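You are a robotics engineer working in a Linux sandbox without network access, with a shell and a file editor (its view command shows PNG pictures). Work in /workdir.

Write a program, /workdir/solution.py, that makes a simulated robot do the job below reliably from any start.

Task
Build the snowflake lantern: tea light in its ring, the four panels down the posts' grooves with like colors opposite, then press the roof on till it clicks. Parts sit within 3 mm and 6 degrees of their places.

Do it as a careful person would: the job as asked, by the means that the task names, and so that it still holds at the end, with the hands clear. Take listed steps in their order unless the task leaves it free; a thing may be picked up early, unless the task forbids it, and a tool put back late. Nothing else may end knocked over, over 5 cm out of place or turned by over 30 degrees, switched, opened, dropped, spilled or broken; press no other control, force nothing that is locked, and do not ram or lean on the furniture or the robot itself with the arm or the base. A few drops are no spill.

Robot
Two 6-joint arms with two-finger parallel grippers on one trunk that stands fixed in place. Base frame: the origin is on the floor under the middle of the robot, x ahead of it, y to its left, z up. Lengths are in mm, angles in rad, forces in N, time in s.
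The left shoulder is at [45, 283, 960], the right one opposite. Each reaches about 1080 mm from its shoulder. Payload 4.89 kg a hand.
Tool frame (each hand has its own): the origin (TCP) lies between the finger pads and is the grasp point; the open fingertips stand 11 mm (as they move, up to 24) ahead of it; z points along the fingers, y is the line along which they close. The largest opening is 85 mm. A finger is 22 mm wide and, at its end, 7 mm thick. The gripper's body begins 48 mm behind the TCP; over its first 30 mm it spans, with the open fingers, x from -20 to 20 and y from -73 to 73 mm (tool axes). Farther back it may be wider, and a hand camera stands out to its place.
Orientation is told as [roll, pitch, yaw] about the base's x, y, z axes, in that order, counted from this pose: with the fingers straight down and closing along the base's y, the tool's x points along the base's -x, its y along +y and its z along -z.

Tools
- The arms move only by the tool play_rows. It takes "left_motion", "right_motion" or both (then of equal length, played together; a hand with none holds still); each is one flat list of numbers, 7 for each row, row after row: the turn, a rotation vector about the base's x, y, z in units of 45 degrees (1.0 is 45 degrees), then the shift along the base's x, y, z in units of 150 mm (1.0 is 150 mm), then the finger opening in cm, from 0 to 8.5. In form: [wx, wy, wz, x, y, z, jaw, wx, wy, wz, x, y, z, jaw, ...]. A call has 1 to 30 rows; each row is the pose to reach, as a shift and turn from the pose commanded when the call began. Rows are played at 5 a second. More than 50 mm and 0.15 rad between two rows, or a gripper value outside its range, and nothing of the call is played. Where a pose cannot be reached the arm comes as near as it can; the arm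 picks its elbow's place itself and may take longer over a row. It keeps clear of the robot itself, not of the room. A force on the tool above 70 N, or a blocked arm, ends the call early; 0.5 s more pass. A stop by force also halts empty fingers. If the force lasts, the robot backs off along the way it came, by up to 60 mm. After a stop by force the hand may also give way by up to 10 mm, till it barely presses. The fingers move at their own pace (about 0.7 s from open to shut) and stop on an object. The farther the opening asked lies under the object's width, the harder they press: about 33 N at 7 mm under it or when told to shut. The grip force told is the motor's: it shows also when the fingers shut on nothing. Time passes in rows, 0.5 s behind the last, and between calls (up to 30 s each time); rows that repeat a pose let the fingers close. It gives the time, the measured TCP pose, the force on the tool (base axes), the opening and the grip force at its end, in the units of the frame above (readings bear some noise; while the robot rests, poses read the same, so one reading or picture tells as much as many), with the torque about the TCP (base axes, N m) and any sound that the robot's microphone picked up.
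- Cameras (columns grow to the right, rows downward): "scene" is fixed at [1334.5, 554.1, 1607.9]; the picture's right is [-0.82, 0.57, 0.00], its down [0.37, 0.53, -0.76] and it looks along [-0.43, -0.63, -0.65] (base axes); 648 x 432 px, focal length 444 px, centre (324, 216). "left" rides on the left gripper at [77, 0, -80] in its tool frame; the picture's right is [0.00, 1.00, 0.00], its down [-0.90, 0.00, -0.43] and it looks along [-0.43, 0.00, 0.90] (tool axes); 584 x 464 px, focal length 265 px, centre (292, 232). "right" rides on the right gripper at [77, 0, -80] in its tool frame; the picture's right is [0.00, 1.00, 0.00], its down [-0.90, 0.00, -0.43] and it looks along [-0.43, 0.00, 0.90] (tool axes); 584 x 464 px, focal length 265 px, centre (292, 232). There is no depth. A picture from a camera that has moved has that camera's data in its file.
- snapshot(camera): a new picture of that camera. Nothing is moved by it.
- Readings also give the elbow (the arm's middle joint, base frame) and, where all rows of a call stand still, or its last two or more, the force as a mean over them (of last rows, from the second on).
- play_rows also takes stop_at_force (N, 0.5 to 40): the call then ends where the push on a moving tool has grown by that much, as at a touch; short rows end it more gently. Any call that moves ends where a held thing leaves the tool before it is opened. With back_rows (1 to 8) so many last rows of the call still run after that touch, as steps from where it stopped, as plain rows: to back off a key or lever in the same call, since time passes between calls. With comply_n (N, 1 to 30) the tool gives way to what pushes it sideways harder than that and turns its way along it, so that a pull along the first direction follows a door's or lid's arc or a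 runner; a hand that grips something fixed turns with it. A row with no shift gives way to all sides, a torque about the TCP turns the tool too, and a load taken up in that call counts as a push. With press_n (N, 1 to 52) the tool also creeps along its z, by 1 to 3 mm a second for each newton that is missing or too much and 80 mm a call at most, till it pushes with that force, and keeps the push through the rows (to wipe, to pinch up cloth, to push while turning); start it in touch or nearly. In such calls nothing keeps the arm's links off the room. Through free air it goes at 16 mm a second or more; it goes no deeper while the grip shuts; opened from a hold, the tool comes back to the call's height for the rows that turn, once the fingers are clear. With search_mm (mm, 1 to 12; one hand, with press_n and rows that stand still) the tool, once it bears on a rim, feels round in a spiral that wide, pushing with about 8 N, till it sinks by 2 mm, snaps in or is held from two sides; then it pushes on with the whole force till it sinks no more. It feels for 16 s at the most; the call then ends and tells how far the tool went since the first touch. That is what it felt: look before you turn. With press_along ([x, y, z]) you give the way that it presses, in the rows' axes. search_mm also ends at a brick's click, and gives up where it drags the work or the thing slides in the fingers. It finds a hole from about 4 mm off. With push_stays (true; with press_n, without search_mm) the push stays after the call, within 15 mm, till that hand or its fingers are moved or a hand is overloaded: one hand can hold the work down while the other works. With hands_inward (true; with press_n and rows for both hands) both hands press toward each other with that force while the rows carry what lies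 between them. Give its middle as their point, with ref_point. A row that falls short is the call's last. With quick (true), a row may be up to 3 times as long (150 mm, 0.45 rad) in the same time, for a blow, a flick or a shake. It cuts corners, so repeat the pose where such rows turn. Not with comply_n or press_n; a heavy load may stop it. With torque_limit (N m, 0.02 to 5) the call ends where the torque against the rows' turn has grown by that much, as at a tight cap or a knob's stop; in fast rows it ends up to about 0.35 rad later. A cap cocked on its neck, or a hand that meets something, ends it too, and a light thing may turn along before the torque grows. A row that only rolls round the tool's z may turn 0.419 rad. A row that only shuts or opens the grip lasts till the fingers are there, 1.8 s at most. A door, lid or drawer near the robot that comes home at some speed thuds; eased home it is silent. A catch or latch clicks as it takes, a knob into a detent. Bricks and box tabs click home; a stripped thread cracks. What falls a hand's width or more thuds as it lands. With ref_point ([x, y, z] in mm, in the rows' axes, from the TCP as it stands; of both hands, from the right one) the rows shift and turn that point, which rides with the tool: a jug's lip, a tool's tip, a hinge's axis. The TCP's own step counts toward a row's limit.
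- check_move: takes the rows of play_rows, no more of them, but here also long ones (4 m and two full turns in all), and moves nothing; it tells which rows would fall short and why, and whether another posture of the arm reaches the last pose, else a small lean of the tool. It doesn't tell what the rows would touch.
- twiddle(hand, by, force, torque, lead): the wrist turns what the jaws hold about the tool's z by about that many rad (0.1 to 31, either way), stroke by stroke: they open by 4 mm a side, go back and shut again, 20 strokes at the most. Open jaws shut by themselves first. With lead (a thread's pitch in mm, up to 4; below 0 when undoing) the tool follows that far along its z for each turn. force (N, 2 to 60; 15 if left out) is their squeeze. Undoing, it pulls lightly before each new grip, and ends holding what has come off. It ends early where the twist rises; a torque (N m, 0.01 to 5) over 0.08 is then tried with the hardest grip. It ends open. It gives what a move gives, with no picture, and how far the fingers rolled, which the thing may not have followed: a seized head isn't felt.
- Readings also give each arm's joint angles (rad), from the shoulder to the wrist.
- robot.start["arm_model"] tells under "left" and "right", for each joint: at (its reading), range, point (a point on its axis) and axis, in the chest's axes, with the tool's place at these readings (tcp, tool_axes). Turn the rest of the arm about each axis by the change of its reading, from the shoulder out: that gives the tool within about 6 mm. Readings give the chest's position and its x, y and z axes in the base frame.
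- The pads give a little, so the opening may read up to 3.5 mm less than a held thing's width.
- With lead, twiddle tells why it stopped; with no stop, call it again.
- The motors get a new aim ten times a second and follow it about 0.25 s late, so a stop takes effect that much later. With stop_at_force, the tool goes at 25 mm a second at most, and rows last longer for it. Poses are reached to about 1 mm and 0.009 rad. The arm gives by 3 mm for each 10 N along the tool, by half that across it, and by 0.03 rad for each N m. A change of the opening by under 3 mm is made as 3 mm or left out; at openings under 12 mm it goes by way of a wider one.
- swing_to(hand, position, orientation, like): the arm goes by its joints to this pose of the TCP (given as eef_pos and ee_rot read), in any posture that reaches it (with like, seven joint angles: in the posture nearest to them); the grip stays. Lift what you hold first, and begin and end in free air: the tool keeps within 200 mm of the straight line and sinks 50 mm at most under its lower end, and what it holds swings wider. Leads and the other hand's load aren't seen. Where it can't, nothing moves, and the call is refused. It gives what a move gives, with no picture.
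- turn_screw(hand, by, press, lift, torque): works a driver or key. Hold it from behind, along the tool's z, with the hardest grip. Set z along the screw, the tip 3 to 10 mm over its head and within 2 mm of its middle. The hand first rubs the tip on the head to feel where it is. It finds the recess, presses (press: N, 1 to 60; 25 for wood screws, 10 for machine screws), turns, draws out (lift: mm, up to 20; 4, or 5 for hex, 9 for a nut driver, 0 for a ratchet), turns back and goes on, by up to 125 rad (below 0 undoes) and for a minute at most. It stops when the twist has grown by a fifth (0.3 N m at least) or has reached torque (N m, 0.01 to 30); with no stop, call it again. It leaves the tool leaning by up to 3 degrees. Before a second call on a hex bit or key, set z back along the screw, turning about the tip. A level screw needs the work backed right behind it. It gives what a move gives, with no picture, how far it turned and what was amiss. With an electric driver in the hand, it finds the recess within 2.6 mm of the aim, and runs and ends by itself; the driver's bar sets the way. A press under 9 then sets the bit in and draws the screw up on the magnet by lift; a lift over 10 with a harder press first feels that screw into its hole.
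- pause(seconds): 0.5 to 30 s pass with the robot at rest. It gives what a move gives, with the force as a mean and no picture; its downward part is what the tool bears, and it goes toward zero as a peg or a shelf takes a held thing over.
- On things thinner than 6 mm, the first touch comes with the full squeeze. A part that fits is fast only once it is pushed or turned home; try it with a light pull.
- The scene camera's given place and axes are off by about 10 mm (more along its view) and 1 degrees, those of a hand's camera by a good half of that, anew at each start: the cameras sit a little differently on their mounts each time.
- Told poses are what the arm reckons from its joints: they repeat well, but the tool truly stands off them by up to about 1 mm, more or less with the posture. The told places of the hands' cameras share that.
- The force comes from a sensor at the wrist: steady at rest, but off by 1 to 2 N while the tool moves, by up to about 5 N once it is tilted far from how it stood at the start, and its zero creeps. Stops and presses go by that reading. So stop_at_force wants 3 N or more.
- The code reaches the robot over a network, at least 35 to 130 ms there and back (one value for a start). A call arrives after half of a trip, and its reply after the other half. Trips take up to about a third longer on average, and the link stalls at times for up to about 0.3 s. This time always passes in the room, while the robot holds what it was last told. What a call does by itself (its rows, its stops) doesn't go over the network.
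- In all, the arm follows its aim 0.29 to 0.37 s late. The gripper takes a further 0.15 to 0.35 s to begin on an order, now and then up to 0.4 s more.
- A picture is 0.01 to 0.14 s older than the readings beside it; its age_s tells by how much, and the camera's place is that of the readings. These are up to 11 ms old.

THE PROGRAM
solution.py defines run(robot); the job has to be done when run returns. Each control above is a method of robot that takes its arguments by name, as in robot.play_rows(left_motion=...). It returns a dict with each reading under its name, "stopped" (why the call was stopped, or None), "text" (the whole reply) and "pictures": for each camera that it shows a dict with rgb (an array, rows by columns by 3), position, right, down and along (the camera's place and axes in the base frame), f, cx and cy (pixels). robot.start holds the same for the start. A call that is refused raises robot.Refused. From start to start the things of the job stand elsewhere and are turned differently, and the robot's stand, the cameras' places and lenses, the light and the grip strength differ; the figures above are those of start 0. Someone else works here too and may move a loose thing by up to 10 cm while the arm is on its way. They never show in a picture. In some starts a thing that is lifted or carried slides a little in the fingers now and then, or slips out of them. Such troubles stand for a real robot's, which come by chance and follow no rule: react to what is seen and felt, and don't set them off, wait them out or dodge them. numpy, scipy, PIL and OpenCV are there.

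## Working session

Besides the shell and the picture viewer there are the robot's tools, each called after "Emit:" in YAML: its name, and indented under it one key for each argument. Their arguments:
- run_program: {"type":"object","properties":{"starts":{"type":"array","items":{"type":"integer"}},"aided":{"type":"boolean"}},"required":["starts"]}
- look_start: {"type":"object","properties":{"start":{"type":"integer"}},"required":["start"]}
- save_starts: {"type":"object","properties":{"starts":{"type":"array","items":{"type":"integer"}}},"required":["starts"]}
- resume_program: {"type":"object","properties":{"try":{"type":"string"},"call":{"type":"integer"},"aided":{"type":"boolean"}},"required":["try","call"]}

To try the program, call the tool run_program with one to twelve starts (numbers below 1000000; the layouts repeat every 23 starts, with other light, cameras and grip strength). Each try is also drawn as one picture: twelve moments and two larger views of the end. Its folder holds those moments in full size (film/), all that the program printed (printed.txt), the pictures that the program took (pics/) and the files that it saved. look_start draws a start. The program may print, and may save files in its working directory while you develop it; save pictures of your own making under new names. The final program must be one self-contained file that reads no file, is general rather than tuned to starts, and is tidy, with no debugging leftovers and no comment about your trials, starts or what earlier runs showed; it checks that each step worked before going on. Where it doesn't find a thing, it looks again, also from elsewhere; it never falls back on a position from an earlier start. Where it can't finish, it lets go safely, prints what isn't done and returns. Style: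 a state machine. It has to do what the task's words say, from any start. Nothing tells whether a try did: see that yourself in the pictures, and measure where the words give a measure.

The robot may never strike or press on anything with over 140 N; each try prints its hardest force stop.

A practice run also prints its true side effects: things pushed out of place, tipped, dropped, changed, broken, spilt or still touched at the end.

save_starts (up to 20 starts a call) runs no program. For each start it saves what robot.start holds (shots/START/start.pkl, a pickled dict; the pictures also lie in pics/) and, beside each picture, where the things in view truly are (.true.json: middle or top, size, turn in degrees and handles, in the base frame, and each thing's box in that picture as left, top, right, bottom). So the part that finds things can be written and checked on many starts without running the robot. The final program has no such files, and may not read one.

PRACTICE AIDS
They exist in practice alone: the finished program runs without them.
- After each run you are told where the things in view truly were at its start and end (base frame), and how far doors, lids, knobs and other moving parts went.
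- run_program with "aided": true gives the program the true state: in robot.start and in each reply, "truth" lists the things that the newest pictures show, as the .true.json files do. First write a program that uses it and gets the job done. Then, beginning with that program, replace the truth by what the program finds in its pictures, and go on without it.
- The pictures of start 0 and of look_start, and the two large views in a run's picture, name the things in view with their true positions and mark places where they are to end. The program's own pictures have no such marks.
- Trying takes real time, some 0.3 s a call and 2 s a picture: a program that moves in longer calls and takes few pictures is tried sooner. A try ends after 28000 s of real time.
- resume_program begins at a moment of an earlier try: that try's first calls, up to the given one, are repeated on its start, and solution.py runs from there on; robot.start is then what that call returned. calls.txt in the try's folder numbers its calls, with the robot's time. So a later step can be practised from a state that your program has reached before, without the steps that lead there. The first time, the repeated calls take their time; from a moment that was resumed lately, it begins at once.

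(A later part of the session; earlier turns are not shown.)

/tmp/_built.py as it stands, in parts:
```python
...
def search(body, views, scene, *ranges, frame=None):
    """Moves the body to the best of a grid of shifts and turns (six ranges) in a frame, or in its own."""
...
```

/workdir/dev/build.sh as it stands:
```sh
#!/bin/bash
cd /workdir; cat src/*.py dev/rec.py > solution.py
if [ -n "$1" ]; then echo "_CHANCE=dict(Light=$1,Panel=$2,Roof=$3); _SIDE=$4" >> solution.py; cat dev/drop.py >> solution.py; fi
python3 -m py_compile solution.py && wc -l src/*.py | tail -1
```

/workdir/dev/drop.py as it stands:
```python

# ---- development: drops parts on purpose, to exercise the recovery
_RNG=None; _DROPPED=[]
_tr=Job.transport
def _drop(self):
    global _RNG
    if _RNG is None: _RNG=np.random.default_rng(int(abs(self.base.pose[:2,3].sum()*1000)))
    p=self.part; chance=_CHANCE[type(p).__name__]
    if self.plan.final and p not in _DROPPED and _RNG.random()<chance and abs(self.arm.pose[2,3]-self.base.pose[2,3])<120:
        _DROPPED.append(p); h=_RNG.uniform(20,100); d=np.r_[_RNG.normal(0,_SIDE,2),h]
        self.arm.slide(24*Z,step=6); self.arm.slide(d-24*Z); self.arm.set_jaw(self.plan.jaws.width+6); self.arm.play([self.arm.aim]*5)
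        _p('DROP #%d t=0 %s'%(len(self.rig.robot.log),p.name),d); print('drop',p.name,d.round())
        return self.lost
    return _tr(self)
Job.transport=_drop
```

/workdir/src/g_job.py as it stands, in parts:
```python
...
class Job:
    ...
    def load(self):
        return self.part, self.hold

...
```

```bash
cd /workdir && ls runs/035_start183 runs/035_start183/pics | head -30; ls runs/035_start183/pics/*.png | wc -l; tail -32 runs/035_start184/calls.txt | tr '\n' ';'; cat runs/035_start184/pics/$(ls runs/035_start184/pics | grep json | tail -1) | head -c 600
```

```text
runs/035_start183:
calls.txt
film
film.png
pics
printed.txt
solution.py

runs/035_start183/pics:
000_left.json
000_left.png
000_right.json
000_right.png
000_scene.json
000_scene.png
002_left.json
002_left.png
006_left.json
006_left.png
009_left.json
009_left.png
012_left.json
012_left.png
016_right.json
016_right.png
019_right.json
019_right.png
021_right.json
021_right.png
024_right.json
60
155 308.0 s play_rows;156 308.1 s snapshot;157 308.3 s snapshot;158 312.0 s play_rows;159 316.4 s play_rows;160 321.1 s play_rows;161 321.2 s snapshot;162 322.4 s play_rows;163 324.1 s play_rows;164 325.1 s play_rows;165 326.6 s play_rows;166 328.4 s play_rows;167 329.7 s play_rows;168 332.4 s play_rows;169 336.9 s play_rows;170 337.0 s snapshot;171 337.1 s snapshot;172 338.8 s play_rows;173 339.8 s play_rows;174 340.7 s play_rows;175 341.7 s play_rows;176 342.6 s play_rows;177 342.7 s snapshot;178 342.9 s snapshot;179 347.1 s play_rows;180 350.3 s play_rows;181 352.4 s play_rows;182 353.8 s play_rows;183 353.9 s snapshot;184 354.0 s snapshot;185 358.5 s play_rows;186 362.9 s play_rows;{"position": [747.6, -24.8, 1074.3], "right": [-0.2535, 0.9672, 0.0134], "down": [0.7882, 0.1985, 0.5825], "along": [0.5608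, 0.1582, -0.8126], "f": 264.8, "cx": 292.0, "cy": 232.0, "age_s": 0.044}
```

View /workdir/runs/035_start183/film.png

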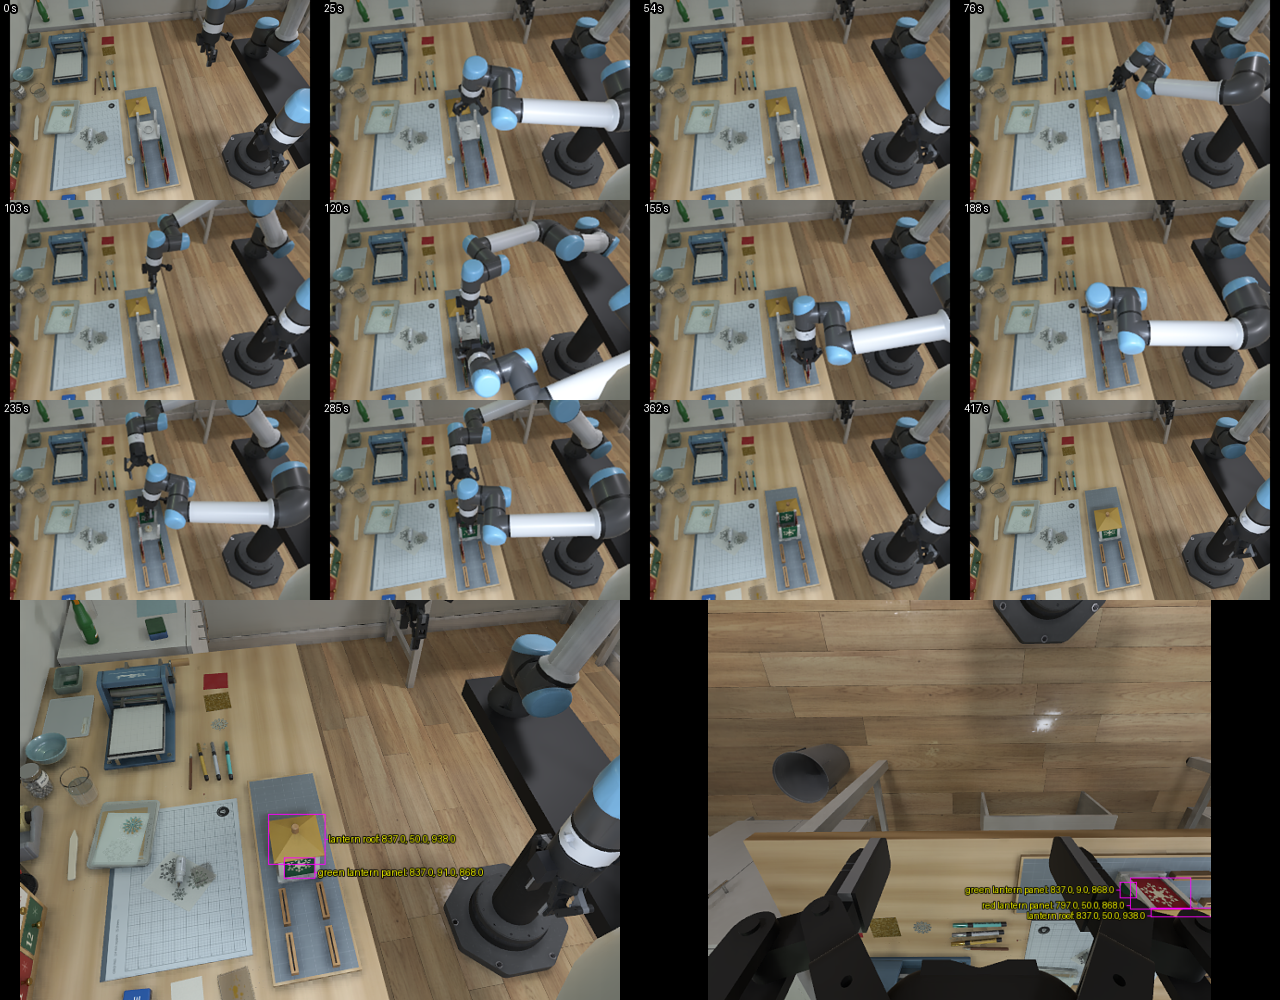

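```bash
cd /workdir && cat > dev/inside.py <<'E'
import sys,glob,json,re,cv2,numpy as np
run=sys.argv[1]; bases=dict(zip(range(int(sys.argv[2]),999),eval(sys.argv[3]))); ims=[]
for n,(x,y) in bases.items():
    d='runs/%s_start%d'%(run,n); fs=sorted(glob.glob(d+'/pics/*.png')); num=[int(re.search(r'/(\d+)_\w+\.png',f)[1]) for f in fs]
    single=[i for i,k in enumerate(num) if k-1 not in num and k+1 not in num][-1]
    pair=[i for i in range(single) if num[i]-1 in num][-1]
    c=[(f,json.load(open(f[:-3]+'json'))) for f in fs[pair-1:pair+1]]
    f,j=min(c,key=lambda c:np.hypot(c[1]['position'][0]-x,c[1]['position'][1]-y))
    p=np.array([x,y,880.])-j['position']; u=np.array([p@j['right'],p@j['down']])/(p@j['along'])*j['f']+[j['cx'],j['cy']]
    im=cv2.imread(f); im=cv2.warpAffine(im,np.float32([[1,0,150-u[0]],[0,1,150-u[1]]]),(300,300))
    im=(255*(im/255)**0.6).astype(np.uint8); cv2.putText(im,'%d (%d singles)'%(n,sum(k-1 not in num and k+1 not in num for k in num)),(3,16),0,0.55,(0,255,255),2); ims.append(im)
while len(ims)%6: ims.append(ims[0]*0)
cv2.imwrite('v/a.png',np.vstack([np.hstack(ims[i:i+6]) for i in range(0,len(ims),6)]))
E
python3 dev/inside.py 035 183 "[(838,50),(838,0),(838,-50),(838,-50),(788,-50),(838,-150),(838,0),(788,0),(838,0),(838,-50),(838,-150),(788,-50)]"
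```

```text
(no output)
```

View /workdir/v/a.png

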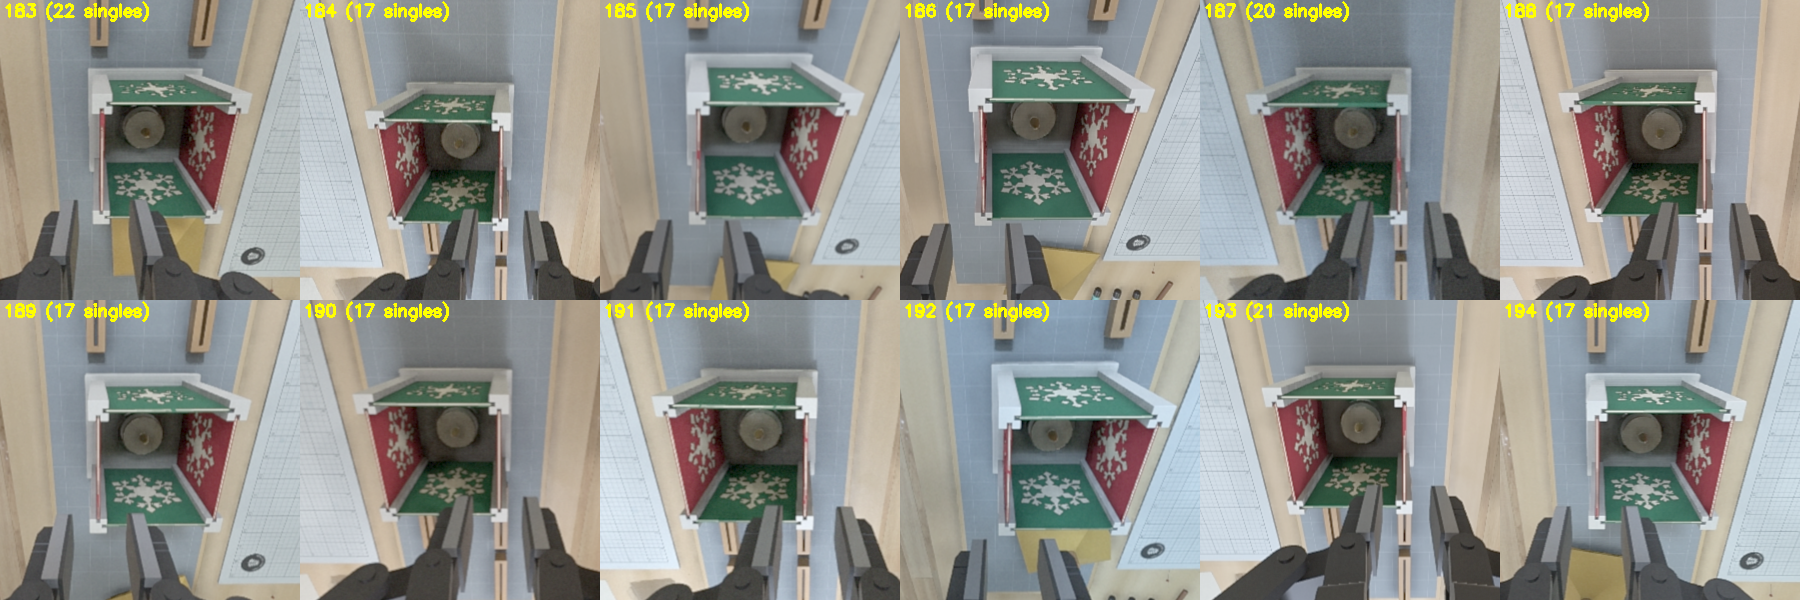

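```bash
cd /workdir && for n in 183 187 193 184; do echo $n $(ls runs/035_start$n/pics/*.png | sed 's/.*\///; s/\.png//; s/_left/L/; s/_right/R/' | tr '\n' ' '); done; python3 - <<'E'
import glob,re,cv2,numpy as np
rows=[]
for n,lo,hi in ((183,20,62),(187,19,200),(193,19,200)):
    fs=sorted(glob.glob('runs/035_start%d/pics/*.png'%n)); num=[int(re.search(r'/(\d+)_\w+\.png',f)[1]) for f in fs]
    sel=[(k,f) for k,f in zip(num,fs) if lo<=k<=hi and k-1 not in num and k+1 not in num][:12]
    ims=[]
    for k,f in sel:
        im=cv2.resize(cv2.imread(f),(292,232),interpolation=cv2.INTER_AREA); cv2.putText(im,'%d/%d'%(n,k),(3,16),0,0.55,(0,255,255),2); ims.append(im)
    while len(ims)%6: ims.append(ims[0]*0)
    rows+=[np.hstack(ims[i:i+6]) for i in range(0,len(ims),6)]
cv2.imwrite('v/a.png',np.vstack(rows))
E
```

```text
183 000L 000R 000_scene 002L 006L 009L 012L 016R 019R 021R 024R 028L 048L 049R 054R 065R 066L 070R 071L 077L 078R 084L 095L 096R 098L 099R 106L 107R 112L 123L 124R 132L 133R 140L 141R 146L 156L 157R 166L 167R 174L 175R 180L 189L 190R 195L 196R 202L 203R 208R 211L 215R 217R 220L 230L 231R 237L 238R 245L 246R
187 000L 000R 000_scene 002L 006L 009L 012L 016R 019R 022R 025R 028R 056L 057R 061R 072R 073L 076R 078L 084L 085R 090R 101R 102L 108R 109L 116L 117R 122L 133L 134R 140L 141R 148L 149R 154R 164R 165L 167R 168L 175L 176R 181L 191L 192R 195L 196R 203L 204R 209R 219R 220L 224R 225L 231L 232R
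193 000L 000R 000_scene 002L 006L 009L 011L 015R 018R 021R 024R 027R 038R 039L 055R 056L 062L 063R 069R 080R 081L 084R 085L 092L 093R 099L 110L 111R 114L 115R 122L 123R 128R 139R 140L 142R 143L 150L 151R 156R 166R 167L 174R 175L 182L 183R 187R 190R 192R 194R 196R 206R 207L 210R 211L 218L 219R
184 000L 000R 000_scene 002L 006L 009L 011L 015R 018R 020R 023R 028L 039L 040R 049L 050R 056L 057R 063L 074L 075R 087L 088R 095L 096R 102R 113R 114L 121R 122L 130L 131R 136L 146L 147R 150L 151R 158L 159R 164L 175L 176R 180L 181R 188L 189R 193R 203R 204L 211R 212L 217L 218R
```

View /workdir/v/a.png

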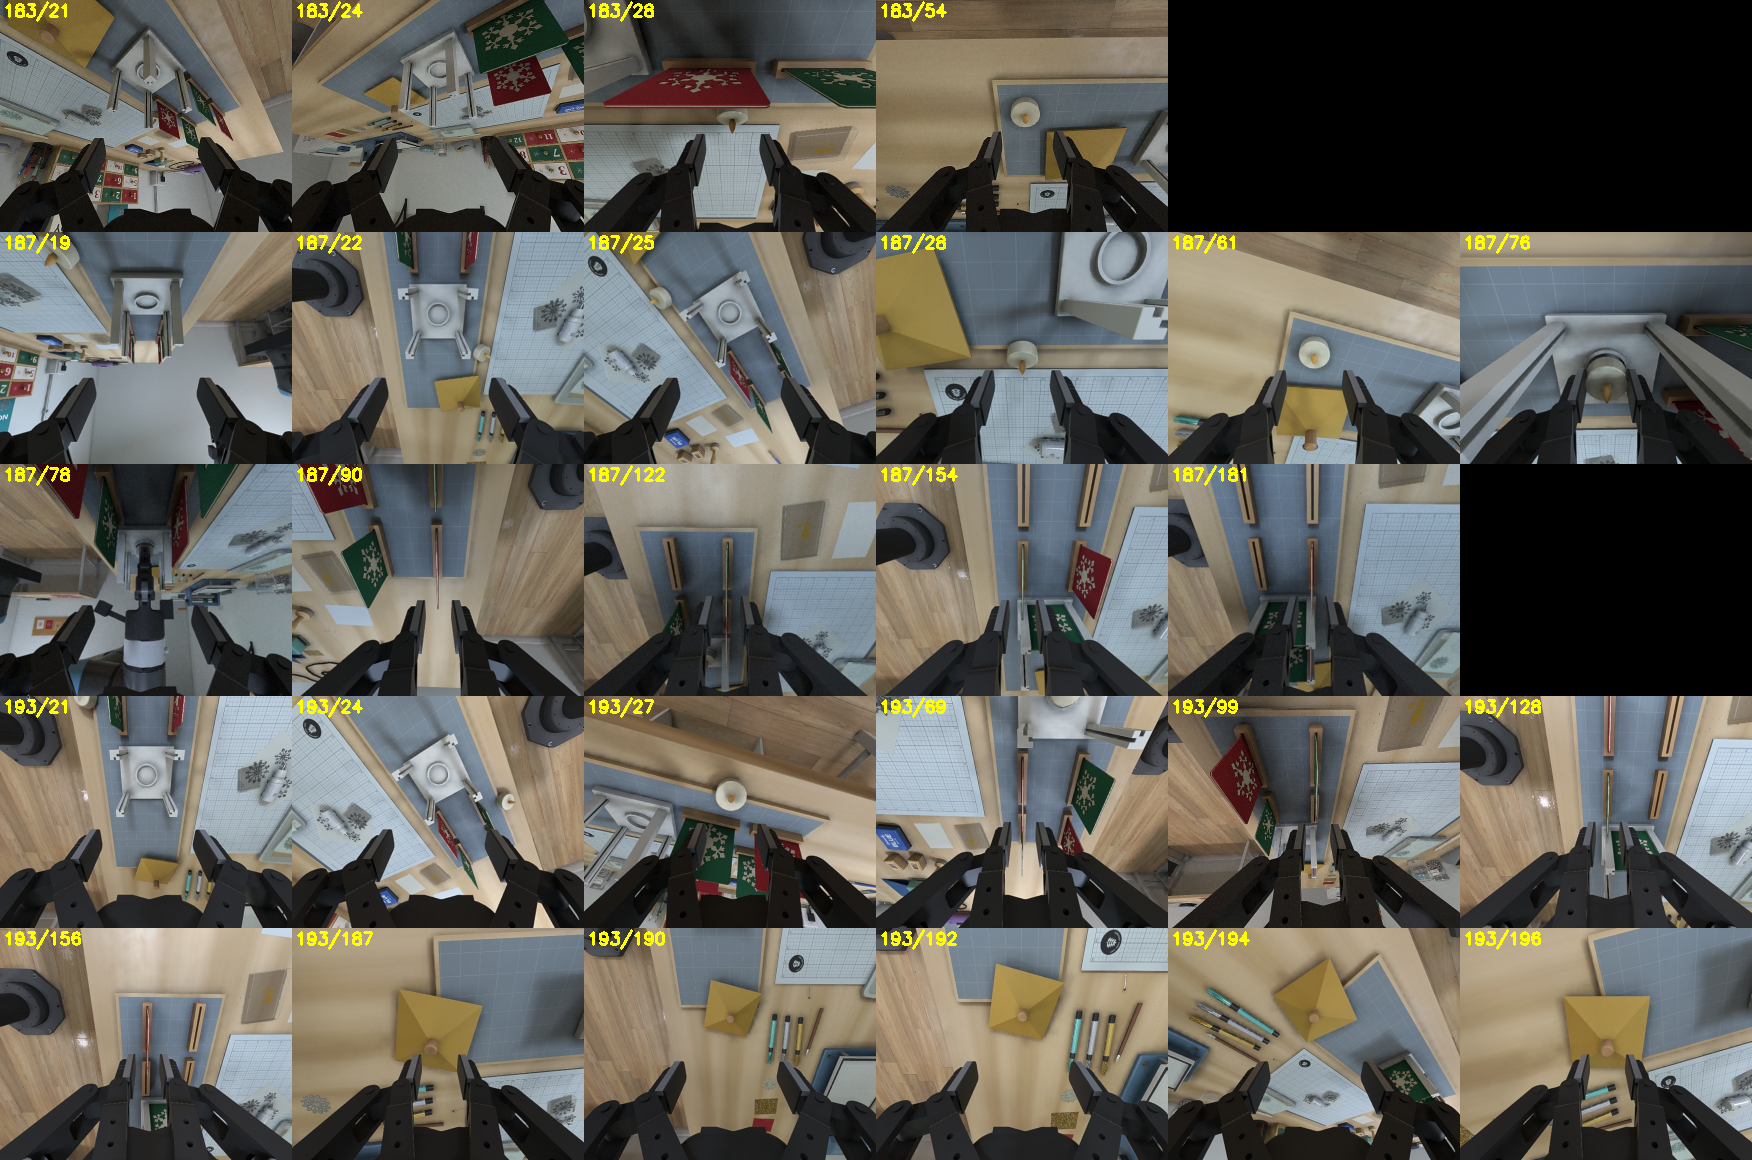

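Emit:
run_program:
  starts: [195,196,197,198,199,200,201,202,203,204,205,206]

```text
start 195: the program ran to its end; ended at 388 s after 196 calls; force stops 0; side effects: none; picture: runs/036_start195/film.png
truly, at the start (base frame, mm): battery tea light middle [926.0, 109.0, 826.0], turned 70.0 degrees; red lantern panel middle [794.0, 272.0, 856.0], turned -90.0 degrees; green lantern panel middle [882.0, 272.0, 856.0], turned -90.0 degrees; red lantern panel middle [882.0, 164.0, 856.0], turned -90.0 degrees; green lantern panel middle [794.0, 164.0, 856.0], turned -90.0 degrees; lantern roof middle [866.0, -100.0, 837.0], turned 93.0 degrees; lantern base middle [838.0, 50.0, 862.0], turned -90.0 degrees; lantern project board middle [838.0, 50.0, 812.0], turned -90.0 degrees
truly, at the end (base frame, mm): red lantern panel middle [880.0, 49.0, 868.0], turned 90.0 degrees; green lantern panel middle [838.0, 9.0, 868.0], turned -180.0 degrees; red lantern panel middle [798.0, 50.0, 868.0], turned -90.0 degrees; green lantern panel middle [839.0, 91.0, 868.0], turned 180.0 degrees; lantern roof middle [839.0, 50.0, 938.0], turned 90.0 degrees
truly, parts that move: front leaf turns from 0 (shut) to 175 (open) degrees: 10 at the start, 10 to 10 on the way, 10 at the end; star punch button slides from 0 (shut) to 8 (open) mm: -0 at the start, -0 to -0 on the way, -0 at the end
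The lantern is built.

start 196: the program ran to its end; ended at 358 s after 193 calls; force stops 0; side effects: none; picture: runs/036_start196/film.png
truly, at the start (base frame, mm): battery tea light middle [861.0, -210.0, 826.0], turned -49.0 degrees; red lantern panel middle [744.0, 122.0, 856.0], turned -90.0 degrees; green lantern panel middle [832.0, 122.0, 856.0], turned -90.0 degrees; red lantern panel middle [832.0, 14.0, 856.0], turned -90.0 degrees; green lantern panel middle [744.0, 14.0, 856.0], turned -90.0 degrees; lantern roof middle [776.0, -393.0, 836.0], turned 135.0 degrees
truly, at the end (base frame, mm): red lantern panel middle [789.0, -141.0, 868.0], turned 180.0 degrees; green lantern panel middle [748.0, -100.0, 868.0], turned -90.0 degrees; red lantern panel middle [789.0, -59.0, 868.0], turned 180.0 degrees; lantern roof middle [789.0, -100.0, 938.0], turned 180.0 degrees
The lantern is built.

start 197: the program ran to its end; ended at 355 s after 208 calls; force stops 0; side effects: none; picture: runs/036_start197/film.png
truly, at the start (base frame, mm): battery tea light middle [913.0, -275.0, 826.0], turned 21.0 degrees; red lantern panel middle [794.0, 122.0, 856.0], turned -90.0 degrees; green lantern panel middle [882.0, 122.0, 856.0], turned -90.0 degrees; red lantern panel middle [882.0, 14.0, 856.0], turned -90.0 degrees; green lantern panel middle [794.0, 14.0, 856.0], turned -90.0 degrees; lantern roof middle [805.0, -387.0, 837.0], turned -88.0 degrees; lantern base middle [838.0, -100.0, 862.0], turned -90.0 degrees
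truly, at the end (base frame, mm): red lantern panel middle [797.0, -100.0, 868.0], turned -90.0 degrees; green lantern panel middle [839.0, -59.0, 868.0], turned 0.0 degrees; green lantern panel middle [838.0, -141.0, 868.0], turned 0.0 degrees; lantern roof middle [838.0, -100.0, 938.0], turned -90.0 degrees
The lantern is built.

start 198: the program ran to its end; ended at 367 s after 198 calls; force stops 0; side effects: none; picture: runs/036_start198/film.png
truly, at the start (base frame, mm): battery tea light middle [731.0, -257.0, 823.0], turned 92.0 degrees; red lantern panel middle [794.0, 72.0, 856.0], turned -90.0 degrees; green lantern panel middle [882.0, 72.0, 856.0], turned -90.0 degrees; red lantern panel middle [882.0, -36.0, 856.0], turned -90.0 degrees; green lantern panel middle [794.0, -36.0, 856.0], turned -90.0 degrees; lantern roof middle [917.0, -349.0, 837.0], turned 48.0 degrees; lantern base middle [838.0, -150.0, 862.0], turned -90.0 degrees; lantern project board middle [838.0, -150.0, 812.0], turned -90.0 degrees
truly, at the end (base frame, mm): red lantern panel middle [797.0, -151.0, 868.0], turned -90.0 degrees; green lantern panel middle [838.0, -109.0, 868.0], turned 0.0 degrees; green lantern panel middle [838.0, -191.0, 868.0], turned 0.0 degrees; lantern roof middle [838.0, -150.0, 938.0], turned 90.0 degrees
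The lantern is built.

start 199: the program ran to its end; ended at 340 s after 175 calls; force stops 0; side effects: none; picture: runs/036_start199/film.png
truly, at the start (base frame, mm): battery tea light middle [722.0, -112.0, 821.0], turned 37.0 degrees; red lantern panel middle [794.0, 222.0, 856.0], turned -90.0 degrees; green lantern panel middle [882.0, 222.0, 856.0], turned -90.0 degrees; red lantern panel middle [882.0, 114.0, 856.0], turned -90.0 degrees; green lantern panel middle [794.0, 114.0, 856.0], turned -90.0 degrees; lantern roof middle [899.0, -205.0, 837.0], turned -125.0 degrees
truly, at the end (base frame, mm): red lantern panel middle [879.0, 0.0, 868.0], turned -90.0 degrees; green lantern panel middle [838.0, 41.0, 868.0], turned 0.0 degrees; red lantern panel middle [797.0, 0.0, 868.0], turned -90.0 degrees; green lantern panel middle [838.0, -41.0, 868.0], turned 180.0 degrees; lantern roof middle [838.0, 0.0, 938.0], turned -90.0 degrees
The lantern is built.

start 200: the program ran to its end; ended at 351 s after 172 calls; force stops 0; side effects: none; picture: runs/036_start200/film.png
truly, at the start (base frame, mm): battery tea light middle [830.0, 113.0, 826.0], turned 131.0 degrees; red lantern panel middle [694.0, 272.0, 856.0], turned -90.0 degrees; green lantern panel middle [782.0, 272.0, 856.0], turned -90.0 degrees; red lantern panel middle [782.0, 164.0, 856.0], turned -90.0 degrees; green lantern panel middle [694.0, 164.0, 856.0], turned -90.0 degrees; lantern roof middle [830.0, -127.0, 837.0], turned 24.0 degrees; lantern base middle [738.0, 50.0, 862.0], turned -90.0 degrees; lantern project board middle [738.0, 50.0, 812.0], turned -90.0 degrees
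truly, at the end (base frame, mm): green lantern panel middle [738.0, 9.0, 868.0], turned 0.0 degrees; red lantern panel middle [697.0, 50.0, 868.0], turned -90.0 degrees; green lantern panel middle [738.0, 91.0, 868.0], turned 0.0 degrees; lantern roof middle [738.0, 50.0, 938.0], turned 0.0 degrees
The lantern is built.

start 201: the program ran to its end; ended at 574 s after 258 calls; force stops 0; side effects: none; picture: runs/036_start201/film.png
truly, at the start (base frame, mm): battery tea light middle [800.0, -253.0, 826.0], turned 81.0 degrees; red lantern panel middle [694.0, 72.0, 856.0], turned -90.0 degrees; green lantern panel middle [782.0, 72.0, 856.0], turned -90.0 degrees; red lantern panel middle [782.0, -36.0, 856.0], turned -90.0 degrees; green lantern panel middle [694.0, -36.0, 856.0], turned -90.0 degrees; lantern roof middle [679.0, -328.0, 837.0], turned 37.0 degrees; lantern base middle [738.0, -150.0, 862.0], turned -90.0 degrees; lantern project board middle [738.0, -150.0, 812.0], turned -90.0 degrees
truly, at the end (base frame, mm): battery tea light middle [751.0, -220.0, 828.0], turned -22.0 degrees; red lantern panel middle [694.0, 72.0, 856.0], turned -90.0 degrees; green lantern panel middle [782.0, 72.0, 856.0], turned -90.0 degrees; red lantern panel middle [782.0, -36.0, 856.0], turned -90.0 degrees; green lantern panel middle [694.0, -36.0, 856.0], turned -90.0 degrees; lantern roof middle [679.0, -328.0, 837.0], turned 37.0 degrees; lantern base middle [738.0, -150.0, 862.0], turned -90.0 degrees
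truly, parts that move: star punch button slides from 0 (shut) to 8 (open) mm: -0 at the start, -0 to -0 on the way, -0 at the end; die press bed slides from 0 (shut) to 220 (open) mm: 0 at the start, 0 to 0 on the way, 0 at the end
No hand can take the tea light where it seems to lie.
Not built in: tea light, green panel, red panel, red panel, green panel, roof

start 202: the program ran to its end; ended at 347 s after 192 calls; force stops 0; side effects: none; picture: runs/036_start202/film.png
truly, at the start (base frame, mm): battery tea light middle [837.0, 30.0, 826.0], turned 116.0 degrees; red lantern panel middle [794.0, 122.0, 856.0], turned -90.0 degrees; green lantern panel middle [882.0, 122.0, 856.0], turned -90.0 degrees; red lantern panel middle [882.0, 14.0, 856.0], turned -90.0 degrees; green lantern panel middle [794.0, 14.0, 856.0], turned -90.0 degrees; lantern roof middle [893.0, -329.0, 837.0], turned 148.0 degrees; lantern base middle [838.0, -100.0, 862.0], turned -90.0 degrees; lantern project board middle [838.0, -100.0, 812.0], turned -90.0 degrees
truly, at the end (base frame, mm): red lantern panel middle [797.0, -100.0, 868.0], turned -90.0 degrees; green lantern panel middle [838.0, -59.0, 868.0], turned 0.0 degrees; green lantern panel middle [838.0, -141.0, 868.0], turned 0.0 degrees; lantern roof middle [838.0, -100.0, 938.0], turned -180.0 degrees
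The lantern is built.

start 203: the program ran to its end; ended at 354 s after 203 calls; force stops 0; side effects: none; picture: runs/036_start203/film.png
truly, at the start (base frame, mm): battery tea light middle [724.0, -108.0, 822.0], turned -48.0 degrees; red lantern panel middle [794.0, 172.0, 856.0], turned -90.0 degrees; green lantern panel middle [882.0, 172.0, 856.0], turned -90.0 degrees; red lantern panel middle [882.0, 64.0, 856.0], turned -90.0 degrees; green lantern panel middle [794.0, 64.0, 856.0], turned -90.0 degrees; lantern roof middle [830.0, -313.0, 837.0], turned 132.0 degrees; lantern base middle [838.0, -50.0, 862.0], turned -90.0 degrees
truly, at the end (base frame, mm): green lantern panel middle [838.0, -8.0, 868.0], turned 0.0 degrees; red lantern panel middle [797.0, -50.0, 868.0], turned -90.0 degrees; green lantern panel middle [838.0, -90.0, 868.0], turned 0.0 degrees; lantern roof middle [838.0, -50.0, 938.0], turned 90.0 degrees
The lantern is built.

start 204: the program ran to its end; ended at 352 s after 186 calls; force stops 0; side effects: none; picture: runs/036_start204/film.png
truly, at the start (base frame, mm): battery tea light middle [770.0, -158.0, 826.0], turned 104.0 degrees; red lantern panel middle [794.0, 172.0, 856.0], turned -90.0 degrees; green lantern panel middle [882.0, 172.0, 856.0], turned -90.0 degrees; red lantern panel middle [882.0, 64.0, 856.0], turned -90.0 degrees; green lantern panel middle [794.0, 64.0, 856.0], turned -90.0 degrees; lantern roof middle [823.0, -316.0, 837.0], turned -147.0 degrees; lantern base middle [838.0, -50.0, 862.0], turned -90.0 degrees; lantern project board middle [838.0, -50.0, 812.0], turned -90.0 degrees
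truly, at the end (base frame, mm): red lantern panel middle [879.0, -50.0, 868.0], turned -90.0 degrees; green lantern panel middle [838.0, -9.0, 868.0], turned 0.0 degrees; red lantern panel middle [797.0, -50.0, 868.0], turned -90.0 degrees; green lantern panel middle [838.0, -91.0, 868.0], turned 0.0 degrees; lantern roof middle [838.0, -50.0, 938.0], turned -179.0 degrees
The lantern is built.

start 205: the program ran to its end; ended at 393 s after 206 calls; force stops 0; side effects: none; picture: runs/036_start205/film.png
truly, at the start (base frame, mm): battery tea light middle [845.0, -194.0, 826.0], turned -17.0 degrees; red lantern panel middle [794.0, 122.0, 856.0], turned -90.0 degrees; green lantern panel middle [882.0, 122.0, 856.0], turned -90.0 degrees; red lantern panel middle [882.0, 14.0, 856.0], turned -90.0 degrees; green lantern panel middle [794.0, 14.0, 856.0], turned -90.0 degrees; lantern roof middle [825.0, -337.0, 837.0], turned 78.0 degrees; lantern base middle [838.0, -100.0, 862.0], turned -90.0 degrees
truly, at the end (base frame, mm): red lantern panel middle [798.0, -100.0, 868.0], turned 90.0 degrees; green lantern panel middle [839.0, -59.0, 868.0], turned 0.0 degrees; green lantern panel middle [839.0, -141.0, 868.0], turned 0.0 degrees; lantern roof middle [839.0, -100.0, 938.0], turned 90.0 degrees
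The lantern is built.

start 206: the program ran to its end; ended at 402 s after 217 calls; force stops 0; side effects: none; picture: runs/036_start206/film.png
truly, at the start (base frame, mm): battery tea light middle [943.0, 186.0, 824.0], turned 158.0 degrees; red lantern panel middle [794.0, 272.0, 856.0], turned -90.0 degrees; green lantern panel middle [882.0, 272.0, 856.0], turned -90.0 degrees; red lantern panel middle [882.0, 164.0, 856.0], turned -90.0 degrees; green lantern panel middle [794.0, 164.0, 856.0], turned -90.0 degrees; lantern roof middle [869.0, -99.0, 837.0], turned 93.0 degrees
truly, at the end (base frame, mm): green lantern panel middle [838.0, 91.0, 868.0], turned 0.0 degrees; red lantern panel middle [797.0, 50.0, 868.0], turned 90.0 degrees; green lantern panel middle [838.0, 9.0, 868.0], turned 0.0 degrees; lantern roof middle [838.0, 50.0, 938.0], turned 90.0 degrees
The lantern is built.
```

```bash
cd /workdir && cat runs/036_start201/printed.txt; echo $(ls runs/036_start201/pics/*.png | sed 's/.*\///; s/\.png//; s/_left/L/; s/_right/R/' | tr '\n' ' '); python3 - <<'E'
import glob,re,cv2,numpy as np
fs=sorted(glob.glob('runs/036_start201/pics/*.png')); num=[int(re.search(r'/(\d+)_\w+\.png',f)[1]) for f in fs]
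sel=[(k,f) for k,f in zip(num,fs) if k>=18][:20]
ims=[]
for k,f in sel:
    im=cv2.resize(cv2.imread(f),(365,290),interpolation=cv2.INTER_AREA); cv2.putText(im,'%d'%(k),(3,16),0,0.55,(0,255,255),2); ims.append(im)
while len(ims)%5: ims.append(ims[0]*0)
cv2.imwrite('v/a.png',np.vstack([np.hstack(ims[i:i+5]) for i in range(0,len(ims),5)]))
E
```

```text
No hand can take the tea light where it seems to lie.
Not built in: tea light, green panel, red panel, red panel, green panel, roof
000L 000R 000_scene 002L 006L 009L 011L 015R 018R 021R 024R 027R 042R 045R 047R 051L 055R 058R 062L 066R 070L 072L 074L 077L 079L 083R 087L 091R 094L 097L 099L 101L 103L 106L 109R 113L 117R 119R 123L 125L 127L 129L 131L 135R 138L 142R 145L 148L 150L 152L 154L 156L 160R 163L 167R 170L 172L 176R 178R 181L 184L 186L 188L 190L 193R 197L 200R 204L 206L 208L 210L 212L 214L 218R 221L 224R 228L 230L 232L 234L 236L 238L 242R 245L 248R 252L 254L 256L 258L 260L 262L 265R 269L 272R 275L 277L 280L 282L 284L 286L 289R 292L 296R 299L
```

View /workdir/v/a.png

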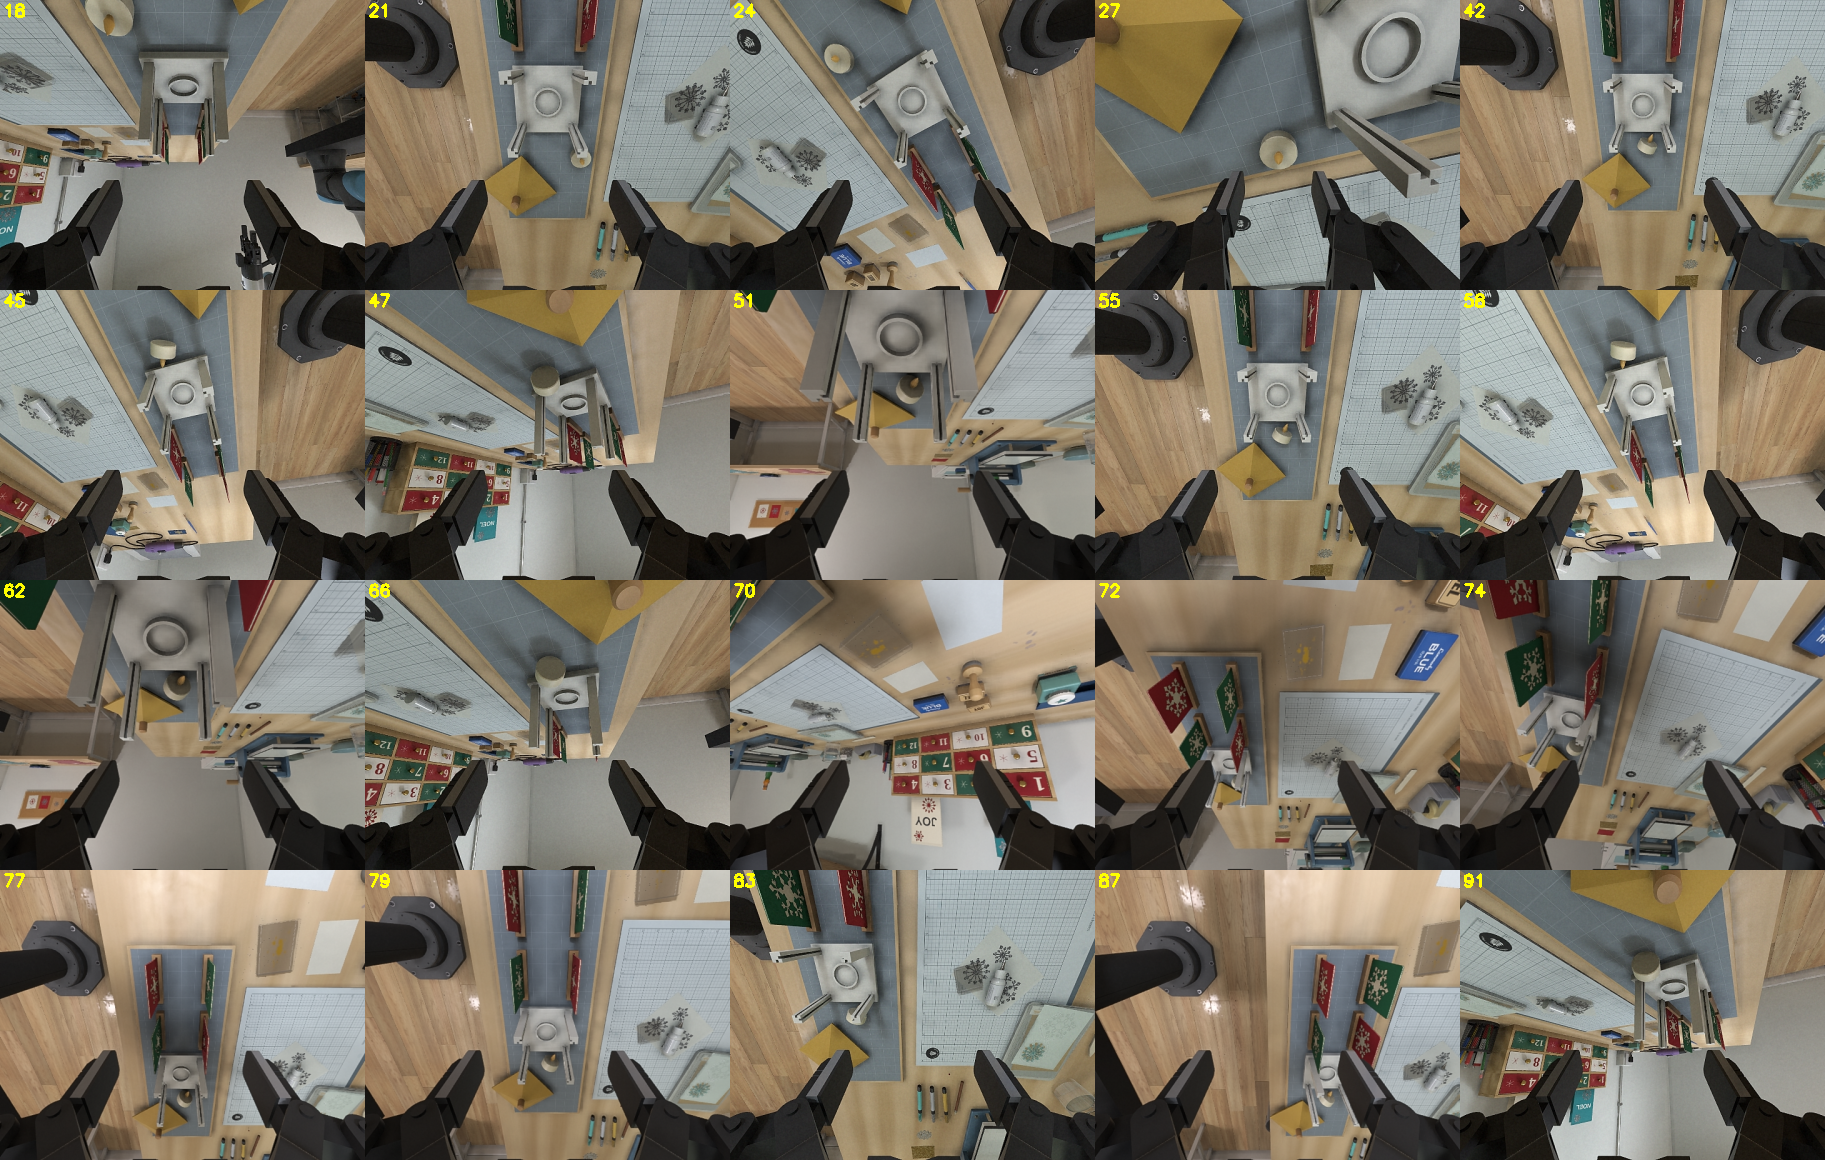

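```bash
cd /workdir && cp -r src /tmp/src_036 && dev/build.sh
```

```text
 1730 total
```

Emit:
run_program:
  starts: [201]

```text
start 201: the program ran to its end; ended at 350 s after 193 calls; force stops 0; side effects: none; picture: runs/037_start201/film.png
truly, at the start (base frame, mm): battery tea light middle [800.0, -253.0, 826.0], turned 81.0 degrees; red lantern panel middle [694.0, 72.0, 856.0], turned -90.0 degrees; green lantern panel middle [782.0, 72.0, 856.0], turned -90.0 degrees; red lantern panel middle [782.0, -36.0, 856.0], turned -90.0 degrees; green lantern panel middle [694.0, -36.0, 856.0], turned -90.0 degrees; lantern roof middle [679.0, -328.0, 837.0], turned 37.0 degrees; lantern base middle [738.0, -150.0, 862.0], turned -90.0 degrees; lantern project board middle [738.0, -150.0, 812.0], turned -90.0 degrees
truly, at the end (base frame, mm): green lantern panel middle [739.0, -191.0, 868.0], turned 0.0 degrees; red lantern panel middle [697.0, -150.0, 868.0], turned -90.0 degrees; green lantern panel middle [738.0, -109.0, 868.0], turned 0.0 degrees; lantern roof middle [738.0, -150.0, 938.0], turned 0.0 degrees; lantern base middle [738.0, -150.0, 862.0], turned -90.0 degrees
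The lantern is built.
t=350 calls=194 {'approach': 6}
```

```bash
cd /workdir && cut -c1-170 runs/037_start201/trace.txt | head -70
```

```text
SURVEY #1 t=0 
CALIBRATE #3 t=2 
   base [ 738.4 -150.4  808.9    0.     0.    -0.1] [(array([ 0. ,  0.1,  3.2,  0.4,  0.2, -0.2]), array([1., 2.], dtype=float32)), (array([-0.4, -0.9,  1. , -0.2, -0.1, 
TAKE_STOCK #19 t=44 
      conf panel True 0.95/64 1.00/49 1.00/6 0.91/64 {'pale': 1.0, 'panel': 1.0}
      conf panel True 0.98/64 0.98/49 0.94/54 1.00/44 {'pale': 1.0, 'panel': 1.0}
      conf panel True 0.83/64 0.00/0 0.00/0 0.00/0 {'pale': 1.0, 'panel': 0.96}
      conf panel True 0.98/64 0.00/0 0.00/0 1.00/10 {'pale': 1.0, 'panel': 0.98}
      conf roof False 0.33/49 0.31/67 0.20/115 0.25/107 {'yellow': 0.85}
      conf roof False 0.31/32 0.30/76 0.18/108 0.16/115 {'yellow': 0.97}
      conf roof True 0.95/41 0.98/47 0.90/103 0.92/116 {'yellow': 0.99}
      conf tea light True 0.92/62 1.00/1 0.93/58 0.87/69 {'yellow': 0.88, 'cream': 0.93}
   [('tea light', (array([ 800., -254.,  832.]), 0)), ('green panel', (array([695., -36., 856.]), 2)), ('red panel', (array([783., -36., 856.]), 2)), ('red panel', (array
CHOOSE #19 t=44 
APPROACH #19 t=44 tea light
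      conf tea light True 1.00/88 {'yellow': 1.0, 'cream': 1.0}
   plan right c0.3 lean0 z28 final [0. 0.] ('tea light', (array([ 800., -254.,  832.]), 0))
GRASP #21 t=51 tea light
   width 36.8 force [-0.1 -0.1 -0.2]
TRANSPORT #25 t=58 tea light
WATCH #28 t=62 tea light
   eye [ -1.1 265.6 157. ] w 36.4
ALIGN #29 t=67 tea light
      base True 0.88/730
      conf tea light True 1.00/59 0.92/48 {'yellow': 1.0, 'cream': 0.85}
   measure True hold-plan [-1.   0.5 -0.1 -0.4  0.  -0. ] base [ 738.1 -150.3   -0.1]
   steer True #33 off 0.25 [ 0.  -0.2 99.2 -0.2  0.1  0.2]
   steer True #37 off 0.26 [-0.2  0.   9.7 -0.1  0.1  0.1]
      base True 0.87/547
      conf tea light True 0.98/59 0.84/44 {'yellow': 1.0, 'cream': 0.85}
   measure True hold-plan [-1.1  0.3 -0.3 -0.2 -0.1 -0. ] base [ 738.  -150.3   -0.1]
INSERT #39 t=77 tea light
     [call 39] stopped in row 14 (right hand): the force on the tool changed by as much as was asked; the | None
   lower -1.0 True h=1.1 [ 0.  -0.3  0.8]
RELEASE #40 t=81 tea light
      base True 0.89/705
      conf tea light True 0.72/87 0.86/88 {'yellow': 1.0, 'cream': 1.0}
   seat True [-0.2 -0.2  0.1 -0.6 -0.3  0. ]
CHOOSE #46 t=92 tea light
APPROACH #46 t=92 red panel
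      conf red panel True 0.98/44 {}
   plan right c0.5 lean0 z74 final [41. -0.] ('red panel', (array([695.,  71., 857.]), 2))
GRASP #48 t=97 red panel
   width 2.0 force [-0.2 -0.6 -0.1]
TRANSPORT #52 t=104 red panel
WATCH #55 t=113 red panel
   eye [-235.8   73.   197.5] w 2.0
ALIGN #56 t=118 red panel
      base True 0.90/730
      conf red panel True 0.97/31 0.98/83 {'pale': 1.0, 'panel': 1.0}
   measure True hold-plan [-0.8  0.2 -0.7  0.   0.5  0. ] base [ 738.4 -150.5   -0. ]
   steer True #60 off 0.29 [-0.1  0.2 99.3 -0.   0.1  0.2]
      base True 0.90/710
      conf red panel True 0.97/31 0.99/82 {'pale': 1.0, 'panel': 1.0}
   measure True hold-plan [-1.   0.1 -0.9 -0.   0.5 -0. ] base [ 738.5 -150.6   -0. ]
INSERT #62 t=122 red panel
   lower 88.0 False h=87.5 [-0.4 -0.7 -0.5]
   lower 5.0 False h=5.5 [-0.5  0.6 -0.1]
     [call 64] stopped in row 12 (right hand): the force on the tool changed by as much as was asked; the | None
   lower -5.0 True h=0.1 [ 0.1 -0.1  0.3]
RELEASE #65 t=134 red panel
      base True 0.93/703
      conf red panel True 1.00/31 1.00/24 {'pale': 1.0, 'panel': 0.97}
   seat True [-0.  -0.3  0.4 -0.  -0.2  0. ]
CHOOSE #71 t=146 red panel
APPROACH #71 t=146 green panel
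      conf green panel True 1.00/44 {}
   plan right c0.2 lean0 z74 final [ -0. -41.] ('green panel', (array([783.,  71., 855.]), 2))
GRASP #73 t=150 green panel
   width 2.0 force [ 0.2 -0.4  1.9]
```

```bash
cd /workdir && sed -n 17,42p runs/036_start201/calls.txt | tr '\n' ';'; cat dev/drop2.py; cat dev/drop.py; cat dev/t_plan2.py; grep -h -A8 "^FIND.*tea light" runs/02[07]_*/trace.txt | grep "('tea light', (" | awk '{print $NF}' | sort | uniq -c | sort -k2 | tr '\n' ' '
```

```text
17 43.1 s play_rows;18 43.2 s snapshot;19 49.9 s play_rows;20 50.0 s snapshot;21 51.1 s play_rows;22 53.5 s play_rows;23 54.4 s play_rows;24 56.6 s play_rows;25 58.4 s play_rows;26 59.7 s play_rows;27 61.3 s play_rows;28 62.8 s play_rows;29 64.2 s play_rows;30 67.7 s play_rows;31 72.1 s play_rows;32 72.2 s snapshot;33 78.0 s play_rows;34 78.0 s snapshot;35 81.2 s play_rows;36 81.2 s snapshot;37 84.9 s play_rows;38 89.3 s play_rows;39 89.4 s snapshot;40 94.2 s play_rows;41 97.8 s play_rows;42 97.8 s snapshot;
# ---- development: drops parts on purpose at any place of their way, to exercise the recovery
_RNG=None; _DROPPED=[]
_tr=Job.transport
def _drop(self):
    global _RNG
    if _RNG is None: _RNG=np.random.default_rng(int(abs(self.base.pose[:2,3].sum()*1000)))
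    p=self.part; chance=_CHANCE[type(p).__name__]
    if self.plan.final and p not in _DROPPED and len(_DROPPED)<_MOST and _RNG.random()<chance:
        _DROPPED.append(p); self.lift_out()
        if _MODE=='flat':
            at=carry(self.scene.board.pose,[_RNG.uniform(-40,40),_RNG.uniform(-150,-110),0]) if _RNG.random()<0.5 else carry(self.scene.board.pose,[_RNG.uniform(110,125),_RNG.uniform(-50,200),-9])
            goal=shift(at+3*Z)@rotation(_RNG.uniform(-40,40)*Z)@placed(self.arm.pose@self.hold,0)@rotation(8*X)@inv(self.hold)
            self.travel(self.arm,goal,self.load); self.arm.set_jaw(85.); d=at
        else:
            goal=self.planner.aloft(self.arm,self.seat@self.plan.grip,self.load); d=np.array(_RNG.uniform(*_SHARE))
            self.arm.move(between(self.arm.aim,goal,d)); self.arm.set_jaw(self.plan.jaws.width+6); d=d*100
        self.arm.play([self.arm.aim]*5)
        _p('DROP #%d t=0 %s'%(len(self.rig.robot.log),p.name),d); print('drop',p.name,d.round())
        return self.lost
    return _tr(self)
Job.transport=_drop

# ---- development: drops parts on purpose, to exercise the recovery
_RNG=None; _DROPPED=[]
_tr=Job.transport
def _drop(self):
    global _RNG
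    if _RNG is None: _RNG=np.random.default_rng(int(abs(self.base.pose[:2,3].sum()*1000)))
    p=self.part; chance=_CHANCE[type(p).__name__]
    if self.plan.final and p not in _DROPPED and _RNG.random()<chance and abs(self.arm.pose[2,3]-self.base.pose[2,3])<120:
        _DROPPED.append(p); h=_RNG.uniform(20,100); d=np.r_[_RNG.normal(0,_SIDE,2),h]
        self.arm.slide(24*Z,step=6); self.arm.slide(d-24*Z); self.arm.set_jaw(self.plan.jaws.width+6); self.arm.play([self.arm.aim]*5)
        _p('DROP #%d t=0 %s'%(len(self.rig.robot.log),p.name),d); print('drop',p.name,d.round())
        return self.lost
    return _tr(self)
Job.transport=_drop
import sys; sys.path.insert(0,'dev')
from lib import *
class R:
    def __init__(s,st): s.start=st
d='runs/'+sys.argv[1]; log,marks,views=replay(d)
k,_,m=[m for m in marks if m[1]=='inspect' and m[2]['parts'][m[2]['part']] is not None and m[0]>int(sys.argv[2])][0]
S=scene_at(m); rig=Rig(R(log[0][2])); P=Planner(rig.arms,S); p=S.parts[m['part']]
print(carry(inv(S.board.pose),p.centre),p.pose[:3,:3].T, P.plan_pick_up(p))
best=[]
for arm in rig.arms:
    for g in p.edge_grips():
        c=P.reach_cost(arm,p.pose,g.pose)
        if c<np.inf:
            tool=raised(p.pose,4)@g.pose
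            best.append((clearance(hand_shape(82),tool,S.without(p)),arm.name,[round(clearance(hand_shape(82),tool,[b]),1) for b in S.without(p)],g.pose[2,3].round(),angle(tool[:3,2],-Z).round()))
for b in sorted(best)[::-1][:5]: print(b)
sheet([draw(v,[p],S,p.centre,150,2) for v in views if v.i<k][-2:],2)
      5 0))       4 1))       1 15))       1 19))       1 6)) 
```

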